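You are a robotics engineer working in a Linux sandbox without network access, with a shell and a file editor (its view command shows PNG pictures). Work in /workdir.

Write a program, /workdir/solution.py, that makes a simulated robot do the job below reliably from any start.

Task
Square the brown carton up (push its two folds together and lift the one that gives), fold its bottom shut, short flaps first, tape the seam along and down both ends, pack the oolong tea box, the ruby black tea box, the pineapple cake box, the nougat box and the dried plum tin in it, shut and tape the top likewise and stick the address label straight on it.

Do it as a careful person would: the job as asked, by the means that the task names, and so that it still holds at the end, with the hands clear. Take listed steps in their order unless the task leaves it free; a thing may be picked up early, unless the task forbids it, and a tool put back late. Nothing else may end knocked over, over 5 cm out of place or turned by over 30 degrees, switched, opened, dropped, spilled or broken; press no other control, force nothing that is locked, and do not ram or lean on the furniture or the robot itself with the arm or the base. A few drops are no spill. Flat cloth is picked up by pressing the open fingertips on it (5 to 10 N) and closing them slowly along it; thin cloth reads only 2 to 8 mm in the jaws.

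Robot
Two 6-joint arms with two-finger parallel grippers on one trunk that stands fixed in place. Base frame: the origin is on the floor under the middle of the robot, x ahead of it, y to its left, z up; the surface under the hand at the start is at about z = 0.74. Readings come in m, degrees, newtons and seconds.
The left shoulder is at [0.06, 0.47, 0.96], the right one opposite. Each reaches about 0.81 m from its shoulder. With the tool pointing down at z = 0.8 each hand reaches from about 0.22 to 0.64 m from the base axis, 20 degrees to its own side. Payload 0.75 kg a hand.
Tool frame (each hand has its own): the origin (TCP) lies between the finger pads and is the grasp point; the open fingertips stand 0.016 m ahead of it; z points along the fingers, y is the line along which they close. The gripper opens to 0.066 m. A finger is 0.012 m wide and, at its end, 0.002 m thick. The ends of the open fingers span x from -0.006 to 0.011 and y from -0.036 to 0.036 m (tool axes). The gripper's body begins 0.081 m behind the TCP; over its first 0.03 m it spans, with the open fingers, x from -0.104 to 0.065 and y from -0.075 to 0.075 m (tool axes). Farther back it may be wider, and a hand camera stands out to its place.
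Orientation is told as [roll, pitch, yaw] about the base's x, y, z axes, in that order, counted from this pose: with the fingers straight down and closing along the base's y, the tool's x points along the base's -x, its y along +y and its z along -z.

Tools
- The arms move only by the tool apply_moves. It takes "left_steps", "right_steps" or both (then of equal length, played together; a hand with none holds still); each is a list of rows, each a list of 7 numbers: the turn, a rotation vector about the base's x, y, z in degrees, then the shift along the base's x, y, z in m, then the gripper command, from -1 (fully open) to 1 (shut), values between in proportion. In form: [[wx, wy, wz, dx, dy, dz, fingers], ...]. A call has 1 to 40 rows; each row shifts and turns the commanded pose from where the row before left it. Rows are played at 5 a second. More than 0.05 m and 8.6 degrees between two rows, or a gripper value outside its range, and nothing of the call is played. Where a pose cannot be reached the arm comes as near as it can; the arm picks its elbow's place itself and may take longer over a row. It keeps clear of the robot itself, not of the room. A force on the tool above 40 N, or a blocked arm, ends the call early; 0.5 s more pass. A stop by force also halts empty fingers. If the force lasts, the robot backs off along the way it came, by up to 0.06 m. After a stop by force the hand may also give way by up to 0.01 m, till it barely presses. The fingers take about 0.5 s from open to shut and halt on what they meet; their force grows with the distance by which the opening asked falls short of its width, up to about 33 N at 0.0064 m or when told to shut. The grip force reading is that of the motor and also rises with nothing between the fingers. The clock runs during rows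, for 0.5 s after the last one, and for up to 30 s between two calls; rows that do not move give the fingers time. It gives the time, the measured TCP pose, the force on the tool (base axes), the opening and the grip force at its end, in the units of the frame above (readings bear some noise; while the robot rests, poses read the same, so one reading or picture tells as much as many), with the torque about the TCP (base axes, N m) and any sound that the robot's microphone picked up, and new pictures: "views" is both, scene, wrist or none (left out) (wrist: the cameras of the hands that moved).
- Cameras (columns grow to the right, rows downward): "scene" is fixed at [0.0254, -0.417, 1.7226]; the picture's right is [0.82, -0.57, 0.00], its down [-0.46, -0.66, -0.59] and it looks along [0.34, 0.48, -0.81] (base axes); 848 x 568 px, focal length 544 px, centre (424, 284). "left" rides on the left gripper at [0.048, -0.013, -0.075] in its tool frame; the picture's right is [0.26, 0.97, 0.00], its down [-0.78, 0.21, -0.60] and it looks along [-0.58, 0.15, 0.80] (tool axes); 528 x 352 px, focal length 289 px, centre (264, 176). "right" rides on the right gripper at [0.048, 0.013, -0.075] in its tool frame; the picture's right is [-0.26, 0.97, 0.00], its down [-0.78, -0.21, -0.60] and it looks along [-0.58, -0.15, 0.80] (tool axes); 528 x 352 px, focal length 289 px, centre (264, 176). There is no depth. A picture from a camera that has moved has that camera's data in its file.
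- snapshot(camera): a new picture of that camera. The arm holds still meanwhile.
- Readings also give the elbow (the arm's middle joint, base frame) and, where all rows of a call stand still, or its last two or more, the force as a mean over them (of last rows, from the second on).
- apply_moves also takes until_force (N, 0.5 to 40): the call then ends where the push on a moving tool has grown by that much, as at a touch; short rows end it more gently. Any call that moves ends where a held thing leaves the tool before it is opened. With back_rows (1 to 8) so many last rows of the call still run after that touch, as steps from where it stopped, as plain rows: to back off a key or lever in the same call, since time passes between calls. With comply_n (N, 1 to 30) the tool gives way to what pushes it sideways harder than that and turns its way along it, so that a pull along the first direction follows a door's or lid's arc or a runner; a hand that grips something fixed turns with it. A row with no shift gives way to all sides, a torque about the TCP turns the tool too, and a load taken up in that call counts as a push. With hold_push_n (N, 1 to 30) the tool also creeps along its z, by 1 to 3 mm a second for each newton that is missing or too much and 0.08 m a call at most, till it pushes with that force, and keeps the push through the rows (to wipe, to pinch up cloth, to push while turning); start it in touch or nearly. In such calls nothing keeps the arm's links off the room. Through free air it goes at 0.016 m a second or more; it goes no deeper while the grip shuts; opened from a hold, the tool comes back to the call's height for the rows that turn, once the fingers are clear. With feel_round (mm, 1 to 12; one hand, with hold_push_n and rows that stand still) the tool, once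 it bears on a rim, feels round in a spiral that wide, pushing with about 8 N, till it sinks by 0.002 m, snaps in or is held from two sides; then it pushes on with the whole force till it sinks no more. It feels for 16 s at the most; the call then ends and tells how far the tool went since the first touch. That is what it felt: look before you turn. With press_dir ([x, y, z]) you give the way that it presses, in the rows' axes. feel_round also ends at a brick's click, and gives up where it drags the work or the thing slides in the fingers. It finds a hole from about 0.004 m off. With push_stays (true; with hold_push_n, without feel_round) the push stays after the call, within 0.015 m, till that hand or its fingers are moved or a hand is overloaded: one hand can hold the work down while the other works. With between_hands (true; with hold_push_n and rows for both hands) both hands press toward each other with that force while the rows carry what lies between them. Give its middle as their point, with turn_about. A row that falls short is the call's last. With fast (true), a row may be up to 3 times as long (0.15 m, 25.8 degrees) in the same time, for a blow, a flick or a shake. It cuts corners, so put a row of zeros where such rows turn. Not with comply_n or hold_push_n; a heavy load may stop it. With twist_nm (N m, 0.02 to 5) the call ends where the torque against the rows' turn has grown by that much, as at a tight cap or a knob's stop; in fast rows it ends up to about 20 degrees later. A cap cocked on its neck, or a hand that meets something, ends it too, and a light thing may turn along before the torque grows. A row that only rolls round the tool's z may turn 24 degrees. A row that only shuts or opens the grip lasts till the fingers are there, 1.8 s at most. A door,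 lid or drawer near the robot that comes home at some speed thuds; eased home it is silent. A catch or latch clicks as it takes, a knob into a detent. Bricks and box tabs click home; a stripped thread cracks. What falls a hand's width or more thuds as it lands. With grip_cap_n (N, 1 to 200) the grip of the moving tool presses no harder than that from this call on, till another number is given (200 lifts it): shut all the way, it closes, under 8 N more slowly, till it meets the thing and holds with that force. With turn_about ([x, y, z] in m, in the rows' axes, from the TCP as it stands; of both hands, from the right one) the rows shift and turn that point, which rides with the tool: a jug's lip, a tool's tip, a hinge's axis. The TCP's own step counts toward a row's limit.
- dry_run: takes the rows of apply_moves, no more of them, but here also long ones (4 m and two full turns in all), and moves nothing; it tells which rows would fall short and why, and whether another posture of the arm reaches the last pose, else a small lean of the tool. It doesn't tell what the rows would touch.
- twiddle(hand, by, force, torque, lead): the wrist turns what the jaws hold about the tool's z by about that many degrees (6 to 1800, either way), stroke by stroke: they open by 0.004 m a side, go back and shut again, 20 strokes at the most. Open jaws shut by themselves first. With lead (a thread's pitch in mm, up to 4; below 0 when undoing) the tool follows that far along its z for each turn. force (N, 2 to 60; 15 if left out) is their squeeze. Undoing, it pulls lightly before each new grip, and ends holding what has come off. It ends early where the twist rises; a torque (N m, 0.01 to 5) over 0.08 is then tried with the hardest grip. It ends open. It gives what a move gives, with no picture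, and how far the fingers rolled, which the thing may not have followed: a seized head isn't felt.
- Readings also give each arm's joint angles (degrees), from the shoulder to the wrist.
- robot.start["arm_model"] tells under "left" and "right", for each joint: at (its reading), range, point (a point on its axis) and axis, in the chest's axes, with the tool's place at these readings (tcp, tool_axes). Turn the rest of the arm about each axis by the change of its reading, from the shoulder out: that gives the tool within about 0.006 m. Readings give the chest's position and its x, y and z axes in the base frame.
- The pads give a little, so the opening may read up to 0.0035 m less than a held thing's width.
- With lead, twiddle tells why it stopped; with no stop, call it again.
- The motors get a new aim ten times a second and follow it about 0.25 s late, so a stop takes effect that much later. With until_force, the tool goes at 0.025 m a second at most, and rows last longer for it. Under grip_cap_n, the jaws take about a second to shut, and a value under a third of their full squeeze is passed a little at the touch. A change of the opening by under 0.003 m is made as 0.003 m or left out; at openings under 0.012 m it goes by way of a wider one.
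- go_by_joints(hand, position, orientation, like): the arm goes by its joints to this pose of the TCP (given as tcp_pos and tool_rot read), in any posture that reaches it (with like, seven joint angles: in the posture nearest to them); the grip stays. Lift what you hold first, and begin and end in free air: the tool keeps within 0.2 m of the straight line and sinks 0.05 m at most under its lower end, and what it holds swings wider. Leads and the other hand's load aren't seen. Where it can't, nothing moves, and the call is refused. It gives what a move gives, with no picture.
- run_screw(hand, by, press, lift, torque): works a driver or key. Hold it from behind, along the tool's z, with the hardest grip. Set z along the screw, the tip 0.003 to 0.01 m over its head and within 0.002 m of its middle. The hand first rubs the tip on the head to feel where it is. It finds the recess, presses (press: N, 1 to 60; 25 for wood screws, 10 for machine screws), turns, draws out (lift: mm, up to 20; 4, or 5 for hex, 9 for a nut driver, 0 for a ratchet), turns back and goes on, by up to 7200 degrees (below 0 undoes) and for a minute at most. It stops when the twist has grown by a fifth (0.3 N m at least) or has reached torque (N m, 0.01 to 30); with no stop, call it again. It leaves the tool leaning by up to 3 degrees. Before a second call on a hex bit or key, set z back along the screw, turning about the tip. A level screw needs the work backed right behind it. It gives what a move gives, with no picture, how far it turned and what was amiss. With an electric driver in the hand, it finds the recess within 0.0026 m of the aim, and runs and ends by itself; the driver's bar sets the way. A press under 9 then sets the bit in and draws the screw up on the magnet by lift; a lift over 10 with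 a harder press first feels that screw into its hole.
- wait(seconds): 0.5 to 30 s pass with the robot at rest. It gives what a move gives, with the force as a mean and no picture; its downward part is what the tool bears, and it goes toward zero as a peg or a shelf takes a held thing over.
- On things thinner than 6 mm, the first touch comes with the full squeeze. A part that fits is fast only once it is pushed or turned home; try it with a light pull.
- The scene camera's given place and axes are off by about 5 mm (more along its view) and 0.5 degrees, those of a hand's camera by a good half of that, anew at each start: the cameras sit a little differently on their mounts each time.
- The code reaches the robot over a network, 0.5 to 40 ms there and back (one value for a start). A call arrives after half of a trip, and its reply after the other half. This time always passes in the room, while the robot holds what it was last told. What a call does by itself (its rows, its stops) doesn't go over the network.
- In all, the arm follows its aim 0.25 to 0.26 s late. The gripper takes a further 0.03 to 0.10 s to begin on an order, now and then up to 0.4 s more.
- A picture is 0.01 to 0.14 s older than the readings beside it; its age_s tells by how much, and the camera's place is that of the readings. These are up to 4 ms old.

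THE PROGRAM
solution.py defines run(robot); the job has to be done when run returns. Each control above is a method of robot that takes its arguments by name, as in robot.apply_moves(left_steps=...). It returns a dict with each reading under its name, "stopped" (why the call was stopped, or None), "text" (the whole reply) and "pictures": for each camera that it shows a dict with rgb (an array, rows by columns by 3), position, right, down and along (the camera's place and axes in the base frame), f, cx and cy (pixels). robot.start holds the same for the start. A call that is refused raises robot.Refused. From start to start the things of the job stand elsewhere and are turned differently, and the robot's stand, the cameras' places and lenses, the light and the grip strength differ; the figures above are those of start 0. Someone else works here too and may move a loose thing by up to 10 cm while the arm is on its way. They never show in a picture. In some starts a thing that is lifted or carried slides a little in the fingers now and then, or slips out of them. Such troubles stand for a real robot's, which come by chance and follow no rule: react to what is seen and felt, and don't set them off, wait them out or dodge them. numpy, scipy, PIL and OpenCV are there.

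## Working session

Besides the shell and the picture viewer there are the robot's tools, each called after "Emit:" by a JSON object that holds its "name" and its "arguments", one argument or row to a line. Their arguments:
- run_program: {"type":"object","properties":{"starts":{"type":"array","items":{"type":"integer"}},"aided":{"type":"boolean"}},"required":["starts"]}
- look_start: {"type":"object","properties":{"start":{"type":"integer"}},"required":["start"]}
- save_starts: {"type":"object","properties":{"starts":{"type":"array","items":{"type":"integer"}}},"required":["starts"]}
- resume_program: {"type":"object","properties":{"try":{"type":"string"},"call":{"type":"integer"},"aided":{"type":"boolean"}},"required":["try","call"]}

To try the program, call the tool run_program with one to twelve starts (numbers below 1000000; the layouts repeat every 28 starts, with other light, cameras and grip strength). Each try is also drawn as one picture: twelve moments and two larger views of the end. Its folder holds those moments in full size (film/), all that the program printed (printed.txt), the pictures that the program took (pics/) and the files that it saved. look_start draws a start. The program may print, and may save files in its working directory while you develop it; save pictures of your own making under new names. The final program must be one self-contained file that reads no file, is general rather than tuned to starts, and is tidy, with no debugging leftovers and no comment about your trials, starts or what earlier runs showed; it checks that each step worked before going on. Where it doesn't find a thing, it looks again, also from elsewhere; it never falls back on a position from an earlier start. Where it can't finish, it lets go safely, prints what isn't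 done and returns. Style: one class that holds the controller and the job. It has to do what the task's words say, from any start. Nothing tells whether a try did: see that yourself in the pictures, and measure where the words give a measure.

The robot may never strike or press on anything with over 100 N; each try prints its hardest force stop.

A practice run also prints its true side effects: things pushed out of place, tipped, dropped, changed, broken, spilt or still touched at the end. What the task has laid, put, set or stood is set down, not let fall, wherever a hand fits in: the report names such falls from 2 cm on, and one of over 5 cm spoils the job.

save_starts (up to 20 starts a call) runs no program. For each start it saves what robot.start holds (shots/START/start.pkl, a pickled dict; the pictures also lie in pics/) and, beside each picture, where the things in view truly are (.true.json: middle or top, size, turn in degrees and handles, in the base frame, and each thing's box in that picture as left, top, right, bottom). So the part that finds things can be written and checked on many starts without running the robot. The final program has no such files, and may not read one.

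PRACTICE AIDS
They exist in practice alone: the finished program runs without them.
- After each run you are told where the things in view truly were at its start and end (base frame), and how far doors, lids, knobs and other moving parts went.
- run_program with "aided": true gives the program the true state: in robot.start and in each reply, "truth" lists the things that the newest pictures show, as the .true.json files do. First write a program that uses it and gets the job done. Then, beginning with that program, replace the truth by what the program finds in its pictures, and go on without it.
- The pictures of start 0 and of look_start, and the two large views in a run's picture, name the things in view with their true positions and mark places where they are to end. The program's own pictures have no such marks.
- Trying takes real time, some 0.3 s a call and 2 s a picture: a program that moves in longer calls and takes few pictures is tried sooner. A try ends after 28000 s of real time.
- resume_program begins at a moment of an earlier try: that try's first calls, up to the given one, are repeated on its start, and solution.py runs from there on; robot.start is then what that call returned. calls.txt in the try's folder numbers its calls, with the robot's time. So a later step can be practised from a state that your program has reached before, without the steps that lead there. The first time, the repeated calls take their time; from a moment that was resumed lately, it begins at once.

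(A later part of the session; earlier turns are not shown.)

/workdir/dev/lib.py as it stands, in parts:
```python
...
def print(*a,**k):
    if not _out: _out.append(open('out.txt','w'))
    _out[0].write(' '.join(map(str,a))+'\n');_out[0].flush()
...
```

```bash
cd /workdir && ls runs/110_start209/pics | grep png | tr '\n' ' '; echo; ls runs/110_start209/film; cat dev/calls.py; sed -n 100,190p runs/110_start209/calls.txt | cut -c1-210
```

```text
000_left.png 000_right.png 000_scene.png 004_left.png 005_right.png 008_left.png 009_right.png 012_left.png 013_right.png 016_left.png 017_right.png 020_left.png 021_right.png 024_left.png 025_right.png 028_left.png 029_right.png 032_left.png 033_right.png 036_left.png 037_right.png 040_left.png 041_right.png 044_scene.png 051_left.png 052_right.png 053_scene.png 057_left.png 058_right.png 059_scene.png 090_left.png 091_right.png 092_scene.png 103_right.png 104_scene.png 119_left.png 120_right.png 121_scene.png 149_left.png 150_right.png 151_scene.png 183_right.png 184_scene.png 187_right.png 188_scene.png 199_right.png 200_scene.png 210_right.png 211_scene.png 221_right.png 222_scene.png 233_left.png 234_right.png 235_scene.png 240_right.png 241_scene.png 244_right.png 245_scene.png 251_right.png 252_scene.png 259_right.png 260_scene.png 266_right.png 267_scene.png 274_right.png 275_scene.png 281_right.png 282_scene.png 289_right.png 290_scene.png 296_right.png 297_scene.png 305_left.png 306_right.png 307_scene.png 312_right.png 313_scene.png 316_right.png 317_scene.png 323_right.png 324_scene.png 331_right.png 332_scene.png 338_right.png 339_scene.png 346_right.png 347_scene.png 353_right.png 354_scene.png 361_right.png 362_scene.png 368_right.png 369_scene.png 
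00_0s.png
01_60s.png
02_98s.png
03_138s.png
04_201s.png
05_275s.png
06_379s.png
07_413s.png
08_445s.png
09_478s.png
10_504s.png
11_540s.png
"""calls.py run first last : compact readings"""
import sys,re
t=open(f'/workdir/runs/{sys.argv[1]}/log.txt').read().split('--- ')[1:]
for c in t:
    n=int(c.split()[0])
    if not int(sys.argv[2])<=n<=int(sys.argv[3]) or 'snapshot' in c[:20]: continue
    g=lambda k,s=1:'('+','.join(str(round(float(x)*s)) for x in re.search(k+r': \[?(.*?)\]?\n',c).group(1).split(','))+')'
    print(n,g('time_s'),*[f"{h[0]}:{g(h+'_tcp_pos',1000)} r{g(h+'_tool_rot')} F{g(h+'_force')} w{g(h+'_gripper_width',1000)}" for h in sys.argv[4:] or('left','right')],*re.findall('heard:(.*)',c))
100 195.2 s apply_moves
101 201.2 s apply_moves
102 203.0 s apply_moves
103 204.3 s apply_moves
104 206.7 s apply_moves
105 208.4 s apply_moves
106 211.6 s apply_moves
107 213.3 s apply_moves
108 215.7 s apply_moves
109 218.6 s apply_moves
110 221.6 s apply_moves
111 223.7 s apply_moves
112 227.3 s apply_moves
113 229.0 s apply_moves
114 231.4 s apply_moves
115 232.7 s apply_moves
116 234.7 s apply_moves
117 235.5 s go_by_joints
118 238.6 s apply_moves
119 239.3 s go_by_joints
120 244.4 s apply_moves
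121 245.6 s apply_moves
122 245.6 s snapshot
123 245.7 s snapshot
124 245.7 s snapshot
125 250.2 s apply_moves
126 251.7 s apply_moves
127 257.9 s apply_moves
128 259.5 s apply_moves
129 260.8 s apply_moves
130 263.2 s apply_moves
131 264.9 s apply_moves
132 267.9 s apply_moves
133 269.6 s apply_moves
134 272.2 s apply_moves
135 275.1 s apply_moves
136 278.2 s apply_moves
137 280.4 s apply_moves
138 284.0 s apply_moves
139 285.7 s apply_moves
140 288.1 s apply_moves
141 292.6 s apply_moves
142 294.8 s apply_moves
143 296.1 s apply_moves
144 297.2 s apply_moves
145 303.8 s apply_moves
146 306.6 s apply_moves
147 307.9 s apply_moves
148 309.6 s apply_moves
149 311.8 s apply_moves
150 314.5 s apply_moves
151 315.7 s apply_moves
152 315.7 s snapshot
153 315.8 s snapshot
154 318.6 s apply_moves
155 319.8 s apply_moves
156 319.8 s snapshot
157 319.9 s snapshot
158 322.6 s apply_moves
159 323.5 s apply_moves
160 324.3 s apply_moves
161 325.0 s apply_moves
162 325.8 s apply_moves
163 326.5 s apply_moves
164 329.5 s apply_moves
165 330.4 s go_by_joints
166 332.7 s apply_moves
167 333.9 s apply_moves
168 333.9 s snapshot
169 333.9 s snapshot
170 336.6 s apply_moves
171 337.6 s apply_moves
172 338.3 s apply_moves
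173 339.4 s apply_moves
174 340.1 s apply_moves
175 343.1 s apply_moves
176 343.9 s go_by_joints
177 346.2 s apply_moves
178 347.4 s apply_moves
179 347.4 s snapshot
180 347.5 s snapshot
181 350.2 s apply_moves
182 351.1 s apply_moves
183 351.9 s apply_moves
184 353.0 s apply_moves
185 353.8 s apply_moves
186 356.7 s apply_moves
187 357.6 s go_by_joints
188 359.9 s apply_moves
189 361.0 s apply_moves
190 361.1 s snapshot
```

```bash
cd /workdir && python3 - <<'E'
import cv2,glob,numpy as np
d='/workdir/runs/110_start209/pics/'
ims=[]
for n in '119_left 120_right 121_scene 149_left 150_right 151_scene 183_right 184_scene 188_scene'.split():
    im=cv2.imread(d+n+'.png')
    if 'scene' in n: im=im[130:482,220:748]
    im=cv2.resize(im,(640,427)); cv2.putText(im,n,(5,20),0,0.6,(0,0,255),2); ims.append(im)
cv2.imwrite('/workdir/v/m.png',np.vstack([np.hstack(ims[i:i+3]) for i in (0,3,6)]))
E
sed -n 60,100p runs/110_start209/calls.txt | cut -c1-60 | tr '\n' ';'
```

```text
60 123.2 s apply_moves;61 124.4 s apply_moves;62 125.3 s apply_moves;63 126.3 s apply_moves;64 127.2 s apply_moves;65 129.2 s apply_moves;66 130.2 s apply_moves;67 131.2 s apply_moves;68 135.1 s apply_moves;69 138.4 s apply_moves;70 139.6 s apply_moves;71 139.6 s snapshot;72 139.6 s snapshot;73 139.7 s snapshot;74 144.1 s apply_moves;75 147.1 s apply_moves;76 148.4 s apply_moves;77 151.2 s apply_moves;78 153.7 s apply_moves;79 161.3 s apply_moves;80 164.7 s apply_moves;81 165.8 s apply_moves;82 165.8 s snapshot;83 165.9 s snapshot;84 168.4 s apply_moves;85 170.4 s apply_moves;86 172.9 s apply_moves;87 177.3 s apply_moves;88 180.5 s apply_moves;89 181.2 s apply_moves;90 182.0 s apply_moves;91 182.8 s apply_moves;92 184.2 s apply_moves;93 185.7 s apply_moves;94 188.2 s apply_moves;95 189.3 s apply_moves;96 189.3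 s snapshot;97 189.4 s snapshot;98 189.4 s snapshot;99 193.7 s apply_moves;100 195.2 s apply_moves;
```

View /workdir/v/m.png

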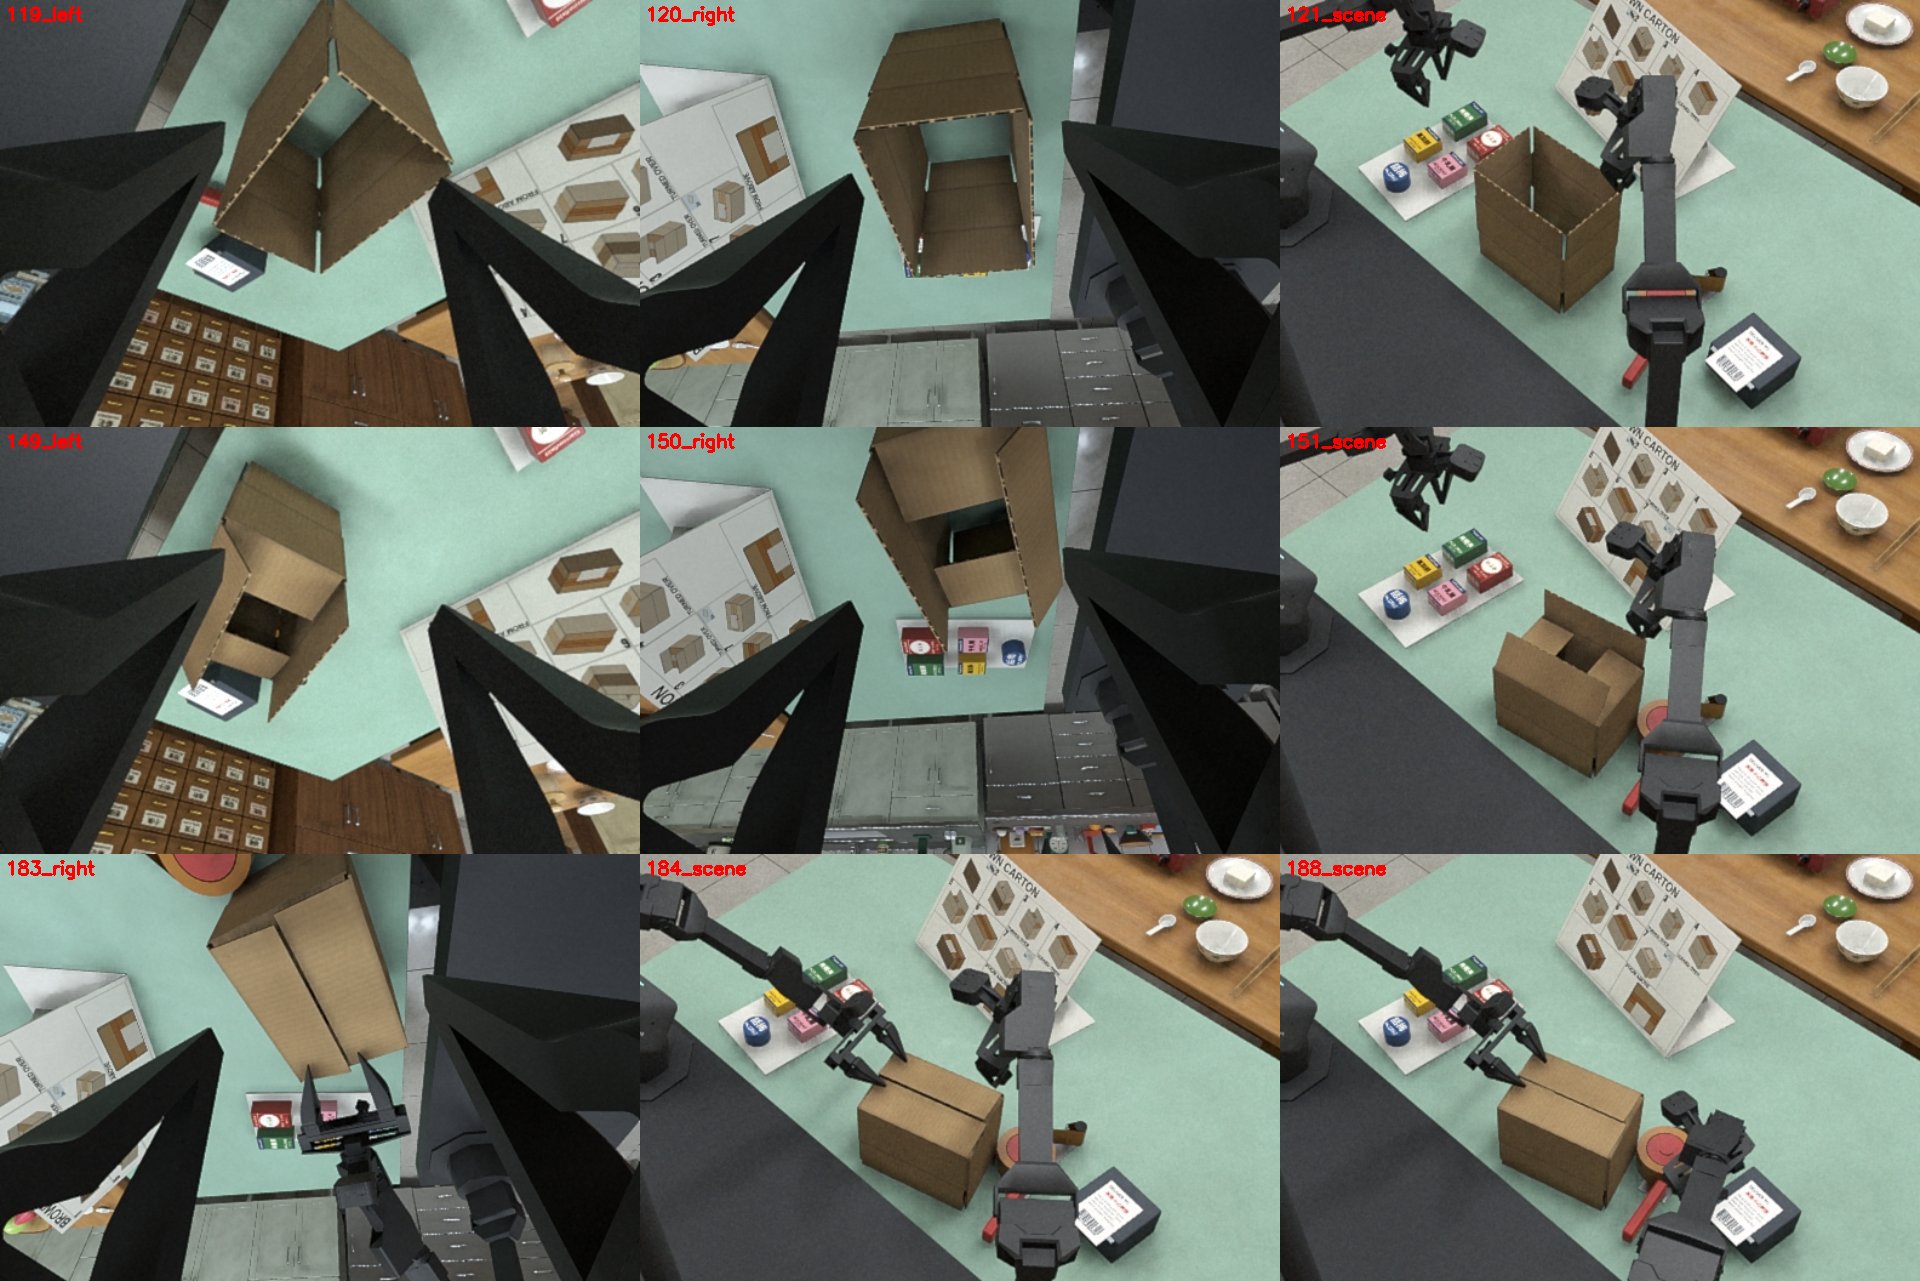

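```bash
cd /workdir && cat dev/seg.py; grep -n -m12 -E "carton|^#" runs/108_start190/out.txt | cut -c1-200; cat src/f_pack.py | sed -n 1,140p
```

```text
"""seg.py run from-regex count [occurrence] : compact log"""
import sys,re,glob
d=sorted(glob.glob(f'/workdir/runs/{sys.argv[1]}*'),key=len)[0];L=open(d+'/out.txt').read().split('\n')
hits=[i for i,l in enumerate(L) if re.search(sys.argv[2],l)];i=hits[int(sys.argv[4]) if len(sys.argv)>4 else 0];out=[];prev=''
for l in L[i:]:
    if l.startswith('       '):
        if prev.startswith('[') and out: out[-1]+=' '+re.sub(r' in\(.*','',l.strip())
    elif 'in hand' not in l: out.append(re.sub(r' r\([^)]*\)','',l.strip()))
    prev=l
    if len(out)>int(sys.argv[3]): break
print('\n'.join(o[:190] for o in out))
16:       carton(470,155,742,-90,0) 
42:       carton(495,144,742,-94,0) Kw=137 rw=43 
50:       carton(312,49,876,-89,95) Kbf=3 Ktf=4 Kw=125 lbf=3 lw=55 rw=55 
59:       carton(309,38,866,-87,90) Kbf=0 Kw=91 lbf=-1 lw=89 rw=89 
64:       carton(311,43,866,-86,90) lbf=134 rbf=133 
66:       carton(310,41,866,-86,90) lbf=73 rbf=109 
74:       carton(311,43,866,-86,90) fbf=34 
78:       carton(317,44,868,-86,90) fbf=72 rbf=88 
81:       carton(313,43,866,-85,90) Kbf=73 
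85:       carton(316,43,868,-86,90) 
88:       carton(316,44,866,-86,90) Kbf=74 
90:       carton(315,28,866,-84,90) Kw=88 lbf=89 lw=92 rw=92 

    # ------------------------------------------------------------------ the job: packing

    @staticmethod
    def clamping(hand, middle, angle, gap):
        """The pose with one fingertip at an end of the carton, which is turned by the angle about its long axis."""
        side = SIDE[hand]
        T = turn(Z, 42 * side) @ tip((0, 0, 0), -side * Y, Z)
        return middle @ turn(Y, 46 + 0.91 * angle) @ shift(y=side * (END + gap)) @ pose(0.012 * T[:3, 1] * np.sign(T[1, 1] * side)) @ T

    def quarter_turn(self, before, after, place):
        """Turns the carton between two fingertips, which are so high above the table before and after."""
        step = difference(self.box, place)
        stops = [(self.box @ shift(z=TABLE + before), 0, gap) for gap in (0.02, -0.01)]
        stops += [(advanced(self.box, step * angle / 90) @ shift(z=TABLE + 0.155), angle, -0.01) for angle in range(0, 91, 10)]
        stops += [(place @ shift(z=TABLE + after - 0.002), 90, gap) for gap in (-0.01, 0.02)]
        paths = {hand: [self.clamping(hand, *stop) for stop in stops] for hand in HANDS}
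        if self.opening["left"] == self.opening["right"] == 0.02:
            self.move(**{hand: [self.clamping(hand, self.box @ shift(z=TABLE + 0.11), angle, 0.025) for angle in range(90, -1, -15)]
                         for hand in HANDS})
        else:
            self.opening.update(left=0.02, right=0.02)
            self.travel(**{hand: [self.clamping(hand, stops[2][0] @ shift(z=0.035), 0, 0.04), *paths[hand]] for hand in HANDS})
        self.move(**{hand: paths[hand][0] for hand in HANDS})
        self.settle(*HANDS)
        self.move(**{hand: paths[hand][1] for hand in HANDS}, speed=0.03)
        self.move(**{hand: paths[hand][2:-1] for hand in HANDS}, speed=0.06, spin=25)
        self.move(**{hand: paths[hand][-1] for hand in HANDS}, speed=0.05)
        self.box = place

    def lies_on_side(self):
        """Finds the carton that is being turned over, and whether it lies on its side rather than stands."""
        def fitted(angle, height):
            return fit(views, ["card"], lambda p: moved(placed(*p, TABLE + height) @ turn(Y, angle) @ shift(z=-0.108), shut),
                       (*self.box[:2, 3], 0), (0.06, 0.06, 20))

        shut, views = carton(90, [90] * 4, True), next(self.looks(apply(self.box, (TABLE + 0.1) * Z)))
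        (upright, standing, _), (sideways, on_side, _) = fitted(0, 0.108), fitted(90, 0.0785)
        if max(standing, on_side) < 0.35:
            raise Trouble("the carton is not to be seen")
        self.box = placed(*(sideways if on_side > standing else upright))
        return on_side > standing

    def turn_over(self):
        """Turns the carton over in two quarter turns. Takes up where an earlier go left off."""
        on_side, place = self.turning and self.lies_on_side(), self.packing_place()
        self.turning = True
        if self.legs and not on_side:
            self.quarter_turn(0.108, 0.0785, self.box)
        if self.legs or on_side:
            self.legs = self.bent = self.tacked = False
            self.quarter_turn(0.0785, 0.0705, place)
            self.move(**{hand: self.clamping(hand, place @ shift(z=TABLE + 0.23), 90, 0.04) for hand in HANDS})
        self.flaps = np.zeros(4)
        self.see_carton(loose=20)

    def spread_flaps(self):
        """Bends the top flaps outward, out of the hand's way."""
        sweep = [(0.03, 0.12), (0.03, 0.058), (-0.02, 0.05), (-0.045, 0.025), (-0.052, -0.012), (-0.055, 0.04), (-0.055, 0.12)]
        for across, half, opening, pitch in ((Y, HALF_LENGTH, OPEN, 62), (X, HALF_WIDTH, 0, 45)):
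            paths = {hand: [self.box @ tip(SIDE[hand] * (half - inward) * across + (self.top() + height) * Z,
                                           bearing(-90 * SIDE[hand], pitch), -Z) for inward, height in sweep] for hand in HANDS}
            self.opening.update(left=opening, right=opening)
            self.travel(**paths)
            self.move(**{hand: paths[hand][1:5] for hand in HANDS}, speed=0.06, dwell=8)
            self.move(**{hand: paths[hand][5:] for hand in HANDS})
        self.move(**{hand: shift(y=0.15 * SIDE[hand]) @ self.aim(hand) for hand in HANDS})
        self.flaps = np.full(4, -55.0)
        self.see_carton(loose=20)

    def packing_place(self):
        return placed(max(0.362, self.edge + 0.085), np.clip(0.3 * self.lane + 0.013, self.lane - 0.07, self.lane + 0.065), 0)

    def see_goods(self, name, looks, guess, spread, least=0.1, sure=0.45):
        """The pose of the thing's foot, and its size as it stands. It is looked for upright first,
        and in further views while its edges agree less than `sure`."""
        colour, (length, width, height), _ = GOODS[name]
        found = []
        for more, views in enumerate(looks):
            views = [dict(view, pose=inverse(guess) @ view["pose"]) for view in views]
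            for size in [(length, width, height), (length, height, width), (width, height, length)][:3 if more else 1]:
                place, tint, edges = match(views, colour, size, spread)
                if tint > least and edges > 0.45 and tint + edges > 0.58 + least:
                    found.append((edges, guess @ placed(*place[:2], wrap(place[2], 180) * (size[0] != size[1]), place[3]), size))
                    if edges > sure:
                        return found[-1][1:]
        if not found:
            raise Trouble(f"the {name} is not to be seen")
        return max(found, key=lambda sighting: sighting[0])[1:]

    def grasp(self, name, foot, size):
        """The thing's foot, turned to the side from which the hand comes, the hand's pose in that frame, and the hand's
        way to above the carton. The hand leans away from the carton's end, and as the arm's reach asks."""
        def way(foot, held):
            return [foot @ held @ shift(z=-0.13), foot @ held, shift(z=CARRY) @ foot @ held, self.setting(name, 0, CARRY) @ held]

        y, options = GOODS[name][2][1], []
        feet = [foot @ turn(Z, yaw) for yaw in ((0, -35, 35, -70, 70) if size[0] == size[1] else (0, 180))]
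        for lean in (min(17, 7 + 340 * abs(y)), *((12, 7) if y > 0.02 else (22, 27))):
            held = shift(z=size[2] - 0.006) @ turn(Y, -lean) @ DOWN
            options.append((easiest("left", feet, lambda T: way(T, held)), held))
        foot, held = easiest("left", options, lambda option: way(*option) + [
            self.setting(name, *stop) @ option[1] for stop in ((0, 0.14), (0.8, 0.046), (1, 0))], ample=4 if y > 0 else 12)
        return foot, held, way(foot, held)

    def pick(self, name, foot, size):
        """Lifts the thing by its long sides."""
        def go_over(foot):
            foot, self.held, way = self.grasp(name, foot, size)
            self.travel(left=way)
            return foot

        def see(looks, guess):
            foot = self.see_goods(name, looks, guess, (0.11, 0.11, 90))[0]
            if np.abs(difference(guess, foot) / (20, 20, 20, 0.03, 0.03, 0.03)).max() < 1:
                return foot
            self.move(left=guess @ self.held @ shift(z=-0.13))
            return go_over(foot)

        self.opening["left"] = OPEN
        foot = self.approach(go_over(foot), lambda T: dict(left=T @ self.held @ shift(0.035, 0, -0.065)), see)
        held = self.held
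        foot[2, 3] = (foot[2, 3] + BOARD) / 2
        self.move(left=foot @ held @ shift(z=-0.04))
        self.settle("left")
        self.descend("left", foot @ held, 0.01)
        self.jaws(left=0, grip_cap_n=12)
        if abs(self.width("left") - size[1]) > 0.007:
            raise Trouble(f"the fingers missed the {name}")
        self.load["left"], self.origin["left"] = name, foot @ held
        self.move(left=shift(z=CARRY) @ foot @ held)

    def setting(self, name, part, height, aside=0.0):
        """The thing's pose on this part of the way from the carton's middle to its place, tilted so that the hand clears the walls."""
        _, size, (x, y) = GOODS[name]
        along = np.interp(part, (0.4, 0.8), (np.clip(y, -0.035, 0.052), y + aside)) + max(0, height - 0.14)
        tilt = turn_about((-size[1] / 2 * np.sign(x), 0, 0), Y, np.interp(height, (0.02, 0.12), (-17 * np.sign(x), -17 * (x > 0))))
        return self.box @ shift(part * x, along, BOARD + height) @ tilt @ turn(Z, 90 - 100 * height if y > 0.02 else -90)

    def set_down(self, name):
```

```bash
cd /workdir && grep -n -E "^#|fit|locate" runs/108_start190/out.txt | cut -c1-170 | sed -n 1,50p; sed -n 140,260p src/f_pack.py
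```

```text
1:   fit1 card n21 (473,101,0) q0.41 sd(0,1,0)
3:   fit2 card n21 (473,155,0) q0.75 sd(0,0,0)
4:   fit3 table n21 (263) q0.16 sd(0)
5:   fit4 table n21 (263) q0.16 sd(0)
6:   fit5 scarlet n21 (410,-217,2,6) q0.92 sd(0,0,0,0)
7:   fit6 scarlet n21 (410,-217,2,6) q0.92 sd(0,0,0,0)
11:   fit7 card n3 (472,155,0,4) q0.77 sd(0,0,0,0)
13:   fit8 card n3 (472,155,0,4) q0.77 sd(0,0,0,0)
15:   fit9 card n3 (471,155,0,4) q0.70 sd(1,0,0,0)
17:   fit10 card n3 (471,155,0,4) q0.71 sd(1,0,0,0)
41:   fit11 card n3 (498,142,-4,45) q0.80 sd(0,0,0,0)
43:   fit12 card n3 (498,142,-4,45) q0.80 sd(0,0,0,0)
49:   fit13 card n2 (381,11,1,52,5,-1,-3,1) q0.59 sd(1,1,0,1,2,1,1,1)
51:   fit14 card n2 (381,11,1,52,5,-1,-3,1) q0.58 sd(1,1,0,1,2,1,1,1)
58:   fit15 card n3 (386,44,3,87,1,2,-1,-5) q0.63 sd(1,1,0,0,1,1,1,1)
60:   fit16 card n3 (385,43,3,87,12,2,-2,-5) q0.60 sd(1,1,0,1,1,1,1,1)
93:   fit17 card n2 (393,40,6,94,84,93,90,90) q0.85 sd(0,1,0,1,2,4,3,11)
95:   fit18 card n2 (393,41,6,94,95,92,90,90) q0.85 sd(0,1,0,1,11,4,3,12)
98:   fit19 scarlet n2 (412,-218,3,4) q0.81 sd(1,1,0,1)
99:   fit20 scarlet n2 (412,-218,3,4) q0.81 sd(1,1,0,1)
101:   fit21 scarlet n2 (412,-220,3,3) q0.70 sd(1,0,0,1)
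102:   fit22 scarlet n2 (412,-220,3,3) q0.70 sd(1,0,0,1)
109:   fit23 maroon n3 (-31,1,-19,2,-13) q0.52 sd(0,0,1,0,1)
110:   fit24 maroon n3 (-31,1,-16,2,-13) q0.54 sd(0,0,1,0,1)
158:   fit25 maroon n3 (-28,-6,-22,0,-9) q0.48 sd(0,0,1,0,1)
160:   fit26 maroon n3 (-28,-5,-16,0,-9) q0.57 sd(0,0,0,0,1)
170:   fit27 card n2 (399,-129,-2,91,85,93,87,90) q0.73 sd(0,1,0,1,2,6,2,6)
172:   fit28 card n2 (399,-129,-2,91,85,93,87,90) q0.72 sd(0,1,0,1,2,6,2,6)
205:   fit29 card n2 (398,-129,-2,91,84,93,83,90) q0.70 sd(0,1,0,0,2,6,2,6)
207:   fit30 card n2 (398,-129,-2,91,84,93,83,90) q0.70 sd(0,1,0,0,2,6,2,6)
239:   fit31 card n3 (392,38,-3,91,82,93,80,90) q0.76 sd(0,0,0,0,2,6,2,6)
240:   fit32 card n3 (392,38,-3,91,82,93,80,90) q0.76 sd(0,0,0,0,2,6,2,6)
257:   fit33 card n3 (377,40,2,90,0,-1,1,-1) q0.47 sd(1,1,0,1,1,1,1,1)
259:   fit34 card n3 (372,36,3,89,5,-4,-3,2) q0.47 sd(0,1,0,1,3,1,1,1)
266:   fit35 card n3 (380,39,1,89,-56,-53,-48,-56) q0.35 sd(0,1,0,0,1,1,1,1)
268:   fit36 card n3 (380,39,1,89,-56,-53,-48,-56) q0.35 sd(0,1,0,0,1,1,1,1)
270:   fit37 card n2 (379,41,0,89,-58,-55,-50,-57) q0.44 sd(1,1,0,0,2,2,1,1)
271:   fit38 card n2 (379,41,0,89,-58,-55,-50,-57) q0.44 sd(1,1,0,0,2,2,1,1)
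272:   fit39 green n2 (90,52,38) (93,61,-3,3) c0.64 q0.70
275:   fit40 green n2 (90,52,38) (2,-2,0,2) c0.59 q0.78
283:   fit41 card n2 (378,41,0,89,-59,-54,-52,-58) q0.40 sd(1,1,0,1,2,4,2,1)
285:   fit42 card n2 (378,41,0,89,-59,-54,-52,-58) q0.40 sd(1,1,0,1,2,4,2,1)
286:   fit43 green n1 (90,52,38) (-5,1,-1,0) c0.48 q0.66
295:   fit44 card n2 (380,41,0,89,-59,-55,-50,-57) q0.48 sd(1,1,0,0,2,2,2,1)
296:   fit45 card n2 (380,41,0,90,-59,-55,-50,-57) q0.49 sd(1,1,0,0,2,2,2,1)
297:   fit46 red n2 (90,52,38) (89,-35,-4,6) c0.57 q0.82
300:   fit47 red n2 (90,52,38) (1,0,0,0) c0.53 q0.75
308:   fit48 card n2 (379,41,0,89,-59,-55,-50,-57) q0.47 sd(1,1,0,1,2,3,1,1)
310:   fit49 card n2 (379,41,0,89,-59,-55,-50,-57) q0.47 sd(1,1,0,1,2,3,1,1)
311:   fit50 red n1 (90,52,38) (-1,0,2,0) c0.21 q0.53
    def set_down(self, name):
        self.move(left=self.setting(name, 0, CARRY) @ self.held, spin=35)
        self.move(left=self.setting(name, 0, 0.14) @ self.held)
        self.settle("left")
        view, held = self.view("right"), self.held
        self.see_carton(itertools.chain([[view, self.view("scene")]], self.watching_carton()), 4)
        with contextlib.suppress(Trouble):
            foot = self.see_goods(name, [[view]], self.where("left") @ inverse(held), (0.015, 0.015, 6), 0)[0]
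            held = inverse(foot) @ self.where("left")
        self.move(left=self.setting(name, 0, 0.14) @ held)
        self.move(left=self.setting(name, 0.4, 0.07) @ held, speed=0.08)
        for aside in vec(0, 0.008, -0.008, 0.015) * (-1 if GOODS[name][2][1] > 0.02 else 1):
            self.move(left=[self.setting(name, *stop, aside) @ held for stop in ((0.8, 0.046), (1, 0.022))], speed=0.06)
            if self.lag("left")[2] < 0.009:
                self.move(left=self.setting(name, 1, 0.004, aside) @ held, speed=0.05)
            if self.lag("left")[2] < 0.009:
                break
        kept = self.width("left") > 0.025
        self.jaws(left=self.width("left") + 0.009)
        self.load["left"] = None
        self.move(left=[self.setting(name, *stop) @ held for stop in ((1, 0.022), (0.4, 0.07), (0, 0.14), (0, CARRY))], speed=0.08)
        if not kept:
            raise Trouble(f"the {name} has slipped out")

    def watching_carton(self):
        return self.looks(apply(self.box, (self.top() - 0.02) * Z), ["right"])

    def find_goods(self, name):
        """Looks for the thing on its board, and else round the carton."""
        for around in (self.stock, vec(*self.box[:2, 3], BOARD)):
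            with contextlib.suppress(Trouble):
                return self.see_goods(name, self.looks(around, ["left"]), pose(around), (0.22, 0.22, 90), sure=0.58)
        raise Doubt(f"the {name} is not to be seen")

    def pack(self, name):
        self.see_carton(self.watching_carton(), 4)
        if not self.load["left"]:
            foot, size = self.find_goods(name)
            if np.all(np.abs((inverse(self.box) @ foot)[:2, 3]) < (HALF_WIDTH, HALF_LENGTH)):
                return
            self.pick(name, foot, size)
        self.set_down(name)

    # ------------------------------------------------------------------ the job: labelling

    def see_label(self, looks, guess, spread=(0.04, 0.04, 10)):
        return placed(*self.locate("label", looks, ["white"], lambda p: label(placed(*p)),
                                   (*guess[:2, 3], yaw_of(guess), guess[2, 3]), (*spread, 0.003), within=0.004, least=0.38))

    @staticmethod
    def peeling(sheet, slant, stops, pitch=18):
        """The right hand's poses that pinch the label's near end, each so far back, up and ahead."""
        return [sheet @ tool((ahead - 0.048, 0.018, height), bearing(-40, pitch), -bearing(50, 0)) @ turn(Y, slant) @ shift(z=-0.011 - back)
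                for back, height, ahead in stops]

    def taking(self, sheet, slant, pitch):
        return self.peeling(sheet, slant, ((0.032, 0.08, 0), (0.032, 0, 0), (0, 0, 0), (0, 0.06, 0), (0, 0.13, 0)), pitch)

    def laying(self, sheet, slant):
        return self.peeling(sheet, slant, ((0, 0.12, 0.012), (0, 0.07, 0.012), (0, 0.04, 0.008), (0, 0.028, 0.004), (0, 0.02, 0.002),
                                           (0.015, 0.017, 0.002), (0.04, 0.016, 0.002), (0.06, 0.1, 0)))

    def label_places(self):
        return [self.box @ placed(x, 0, 92, self.top()) for x in (-0.024, -0.012, 0)]

    def take_label(self):
        """Pinches the label's end that juts out over the feeder, at a slant that suits the whole way to the carton."""
        def way(slant):
            return self.taking(sheet, slant, pitch) + self.laying(self.label_places()[-1], slant)

        def clear_of_gun(slant):
            handle = apply(self.gun_home, np.linspace((-0.29, 0.032, 0), (0, 0.032, 0), 30))
            rail = np.concatenate([apply(T, block((-0.022, 0, 0.022), (-0.075, 0.075), (-0.075, -0.1))) for T in way(slant)[1:3]])
            return np.linalg.norm(handle[:, None] - rail, axis=2).min() > 0.026

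        def looks():
            for views in self.looks(self.feeder[:3, 3], ["right"], 0.33):
                from_above[:] = [view for view in views if view["camera"] == "right"]
                yield views

        from_above = []
        sheet = self.see_label(looks(), self.feeder, (0.08, 0.08, 25))
        for pitch in (18, 26, 34):
            self.slant = easiest("right", [*filter(clear_of_gun, (0, -8, 8, -16, 16, -24, 24, -32, 32))] or [-32], way)
            if clear_of_gun(self.slant) and best_posture("right", way(self.slant))[1] > 3:
                break
        self.opening["right"] = 0.03
        self.travel(right=way(self.slant))
        self.feeder = self.approach(sheet, lambda T: dict(right=self.taking(T, self.slant, pitch)[1]),
                                    lambda near, T: self.see_label([from_above + near[0]], T))
        path = self.taking(self.feeder, self.slant, pitch)
        self.move(right=path[2], speed=0.03)
        self.settle("right")
        self.jaws(right=0, grip_cap_n=200)
        self.move(right=shift(z=0.035) @ path[2], speed=0.03)
        if self.width("right") > 0.0018 and self.lag("right")[2] < -0.008:
            self.move(right=path[2], speed=0.03)
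            self.jaws(right=0.03)
            raise Trouble("the fingers caught the label's feeder")
        self.load["right"], self.origin["right"] = "label", path[2]
        self.move(right=path[3], speed=0.03)
        self.move(right=path[4])

    def label_is_on_feeder(self):
        with contextlib.suppress(Trouble):
            return abs(self.see_label([[self.view("scene")]], self.feeder)[1, 3] - self.feeder[1, 3]) < 0.05
        return False

    def stick_label(self):
        """Lays the label's drooping end on the carton. The left hand presses that end on while the right one slips off,
        high enough that no tilted corner of the label sticks before it lies flat."""
        def pressing(x, height):
            return sheet @ tip((x, 0, height), bearing(180, 55), -Z)

        self.see_carton(self.looks(apply(self.box, self.top() * Z), ["left"]), 4)
        sheet = easiest("right", self.label_places(), lambda T: self.laying(T, self.slant), self.plan["right"])
        self.opening["left"], path = 0, self.laying(sheet, self.slant)
        self.travel(left=[pressing(0.1, 0.1), pressing(0.035, 0)])
        self.move(right=path[0])
        self.refresh("right")
        if self.label_is_on_feeder():
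```

```bash
cd /workdir && python3 - <<'E'
import glob,re,numpy as np
rows=[]
for f in sorted(glob.glob('runs/10[0-9]_*/out.txt'))+sorted(glob.glob('runs/09[0-9]_*/out.txt')):
    edge=None;seq=[]
    for l in open(f):
        m=re.search(r'fit\d+ table n\d+ \((\d+)',l)
        if m: edge=int(m.group(1))
        m=re.search(r'fit\d+ card n\d+ \(([-\d,]+)\)',l)
        if m and edge:
            v=list(map(int,m.group(1).split(',')))
            if len(v)==8 and min(v[4:])>65:
                t=(v[0]-max(385,edge+100),v[1],v[2])
                if not seq or max(abs(a-b) for a,b in zip(t,seq[-1]))>2: seq.append(t)
    if seq: print(f[5:-8],*['%d,%d,%d'%t for t in seq])
E
```

```text
101_start44 3,54,0 2,-105,-2 -6,-115,-3 -19,61,-4
101_start57 3,31,3 3,-130,-2 -3,-134,-5 -17,27,-1 -17,17,-6 -15,-43,-30 -12,28,-4 5,9,-23 15,16,-25 -23,-57,-31 23,17,-30 -61,-121,-31
102_start57 5,36,2 1,-131,-2 -7,-120,-2 -17,41,-3
104_start114 3,34,2 3,-122,-2 -2,40,-2
104_start116 6,8,3 7,-126,-2 -5,12,-3
104_start135 -3,55,4 2,-110,-2 -1,-111,-1 1,64,-3 -2,-106,-2 -11,67,-2
105_start114 3,29,2 0,-131,-1 -2,38,-2
105_start125 12,37,5 12,-113,-2 6,-117,-5 -2,39,-2 7,31,2 5,-53,2 5,-62,2 5,-71,2 -3,42,2 0,-58,2 -1,-68,2 -1,-71,2 -11,42,2 -10,-53,2 -11,-64,2 -11,-67,2 -22,42,1 -21,-58,2 -19,-61,1 -18,-73,2 -26,42,1
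106_start142 1,31,2 -5,-129,-2 -16,-131,-2 -29,-148,-6 -13,-138,-14 -75,-226,18 -12,-131,-2 -47,-143,-4 -21,-155,-12 -79,-220,14 -8,-131,-1 -48,-145,-3 -19,-186,-18 -79,-220,15 14,-155,-53 -65,-264,36
106_start146 -4,-3,7 2,-127,-2 -8,11,-3 -10,-22,-1 -6,-69,2 -15,14,2 -14,10,2
106_start153 16,40,3 17,-117,-2 9,-122,-6 0,39,-3 8,31,0 8,-70,2 8,-79,2 3,32,-28 1,28,-29 -52,-69,-29
106_start156 6,63,5 10,-138,-1 5,62,-1 -12,59,1 -9,-69,0 -15,62,0
108_start168 2,41,1 -3,-116,-3 -10,43,-3 -12,30,-2 -12,-76,2 -22,46,2 -22,38,1
108_start169 4,27,3 2,-117,-3 -3,41,-4 -9,23,0 -5,-45,1 -5,-48,1 -12,40,1
108_start171 1,42,1 -3,-108,0 -3,-125,0 -3,-122,-1 -17,41,0 -21,13,-2 -24,-74,0 -24,-69,0 -30,41,0 -31,38,0
108_start173 5,32,1 -2,-83,-3 -8,44,-3 -12,37,-3 -5,9,-3 -7,-65,3 -17,41,1 -17,38,2
108_start175 1,20,4 0,-114,-2 -2,-65,-6 -32,-171,3 -2,-65,-6 -81,-179,-42
108_start176 5,32,3 6,-106,-2 4,-110,-4 -8,39,-2 -23,29,2 -23,-43,2 -23,-61,2 -37,41,3
108_start178 5,37,1 0,-130,-1 -1,-133,-2 -7,43,-3
108_start180 0,27,2 -6,-151,1 -18,43,-1 -14,45,-3 -16,-75,1 -24,41,0
108_start183 1,41,4 8,-106,-3 4,-108,-4 2,39,-3 -5,4,0 -5,-49,2 -24,42,2
108_start186 2,31,4 -4,-103,-2 -15,40,-2
108_start190 8,40,6 14,-129,-2 7,38,-3 1,36,2 6,-71,2 -1,44,2 -1,41,1
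108_start194 3,53,2 2,49,2 -2,-110,-2 -7,65,-2 -8,46,0 -8,49,0 -8,-74,3 -20,63,3
091_start9 -2,33,4
093_start1 -21,29,8
093_start2 3,35,2 7,-122,-2 -14,39,-3 -16,33,-3 -13,24,-2 -14,18,-3
093_start24 -3,24,11
093_start9 -9,30,9
095_start1 -3,30,4 -4,-122,-3 -11,41,-4
095_start12 -6,30,4 3,-138,-1 -13,43,-2 -15,-136,-2 -15,44,-2 -10,27,0 -8,-89,3 -20,41,2 -18,-78,3 -26,44,2 -26,40,2 -9,38,4
095_start15 4,36,2 0,-112,-4
095_start16 -7,53,3 1,-122,-3 -8,61,-3 1,56,1
095_start2 -2,34,2 5,-122,-3 31,35,4 -5,27,-2 -8,-79,2 -20,41,2 -17,-70,2 -26,43,2 -28,40,2 -17,38,6
095_start24 10,30,2 2,-126,-3 -2,33,8 92,46,10 92,50,10
095_start4 -3,-3,4 3,-103,-2 -11,9,-3 -13,-91,-2
095_start5 -7,32,1 -14,-119,-3 -11,39,-6 -27,38,3 -11,38,-6 -15,-50,-1
095_start8 -7,25,2 -7,-123,-3 -13,40,1 -7,88,-11 8,-65,-2
095_start9 1,37,1 0,-133,-2 -9,60,0 -22,27,-2 -11,60,0 -78,-52,31
096_start1 3,32,2 -3,-133,-4 -8,39,-4 1,13,0 0,-77,2 -14,42,1 -6,40,4
096_start15 3,24,4 4,-118,-3 -2,43,-4 -2,0,-2 -4,-70,1 -14,41,1
096_start16 -1,66,3 0,-110,0 -19,61,-1 -11,57,-2 -11,-73,1 -23,60,0
096_start2 5,26,2 -1,-121,-3 -3,-118,-3 -5,41,-2 3,28,-2 1,-83,2 -5,40,2 12,35,2
096_start24 4,26,4 -2,-125,-3 -3,40,-4 14,21,1 18,-81,3 8,42,2 10,38,3
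096_start27 -9,42,6 -2,-125,-2 -2,-121,-2 -9,59,-3 -8,51,2 -2,-64,2 -8,60,1
096_start3 -1,29,2 -5,-132,-2 -6,-135,-3 -5,40,-3 -10,7,-1 -16,-78,2 -23,38,2 -12,33,4
096_start4 2,-8,7 9,-111,-2 0,11,-3
096_start5 -8,30,6 -9,-114,-3 -8,39,-3 -3,17,-2 -5,-76,2 -5,-72,2 -5,-69,2 -12,41,2 -13,38,1 0,38,3
096_start8 -7,18,5 -14,-103,-2 -23,38,-3 -3,23,1 -1,-68,2 2,-71,2 -10,41,1 4,38,3
096_start9 0,36,1 -10,-137,-2 -11,-134,-2 -13,41,-2 4,27,-2 1,-92,2 -2,43,2 -3,40,2
097_start34 -5,-1,4 -12,-127,-4 -20,11,-5
097_start35 -4,26,6 -6,-118,-2 -10,40,-3 -6,13,1 -7,-71,2 -15,40,2 -12,42,2
097_start38 -1,36,4 -8,-113,-2 -11,-114,-2 -18,47,-3 -22,16,0 -20,-47,2 -20,-51,2 -31,48,2 -29,42,2 -29,47,2
097_start39 -8,24,6 -4,-114,-3 -9,38,-4 -14,14,0 -12,-69,3 -24,40,1 -21,36,3
097_start41 17,23,1 8,-134,-3 3,-137,-6 -3,38,-3 8,31,-1 5,-81,2 -2,40,2 13,15,-2 -6,77,1 -3,12,-12 -93,97,-7 4,52,2 -23,54,14 -11,56,14 -87,146,-8 -76,230,-8 -46,236,3 -50,309,3 -50,318,5
097_start45 -5,24,4 -9,-123,-2 -8,-120,-2 -8,39,-3 -10,9,1 -10,-66,2 -20,42,2 -20,37,2 -19,41,2
097_start46 3,35,1 -5,-127,-2
097_start47 -2,34,3 -3,-102,-3 -7,43,-4 -15,11,-3 -18,-77,2 -17,-80,1 -23,43,2 -23,36,2
097_start48 -4,35,4 -12,-122,-4 -13,-125,-3 -12,-148,-22 -14,-149,-18 -98,-111,-26 -100,-102,-24
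097_start49 1,30,4 -1,-132,-2 -2,-135,-2 -9,42,-2 -15,30,-1 -16,-77,2 -20,42,2 -18,36,3 -18,31,3
097_start52 -7,29,8 -4,-128,-3 -4,38,-4 0,31,1 4,-62,2 -3,43,2
```

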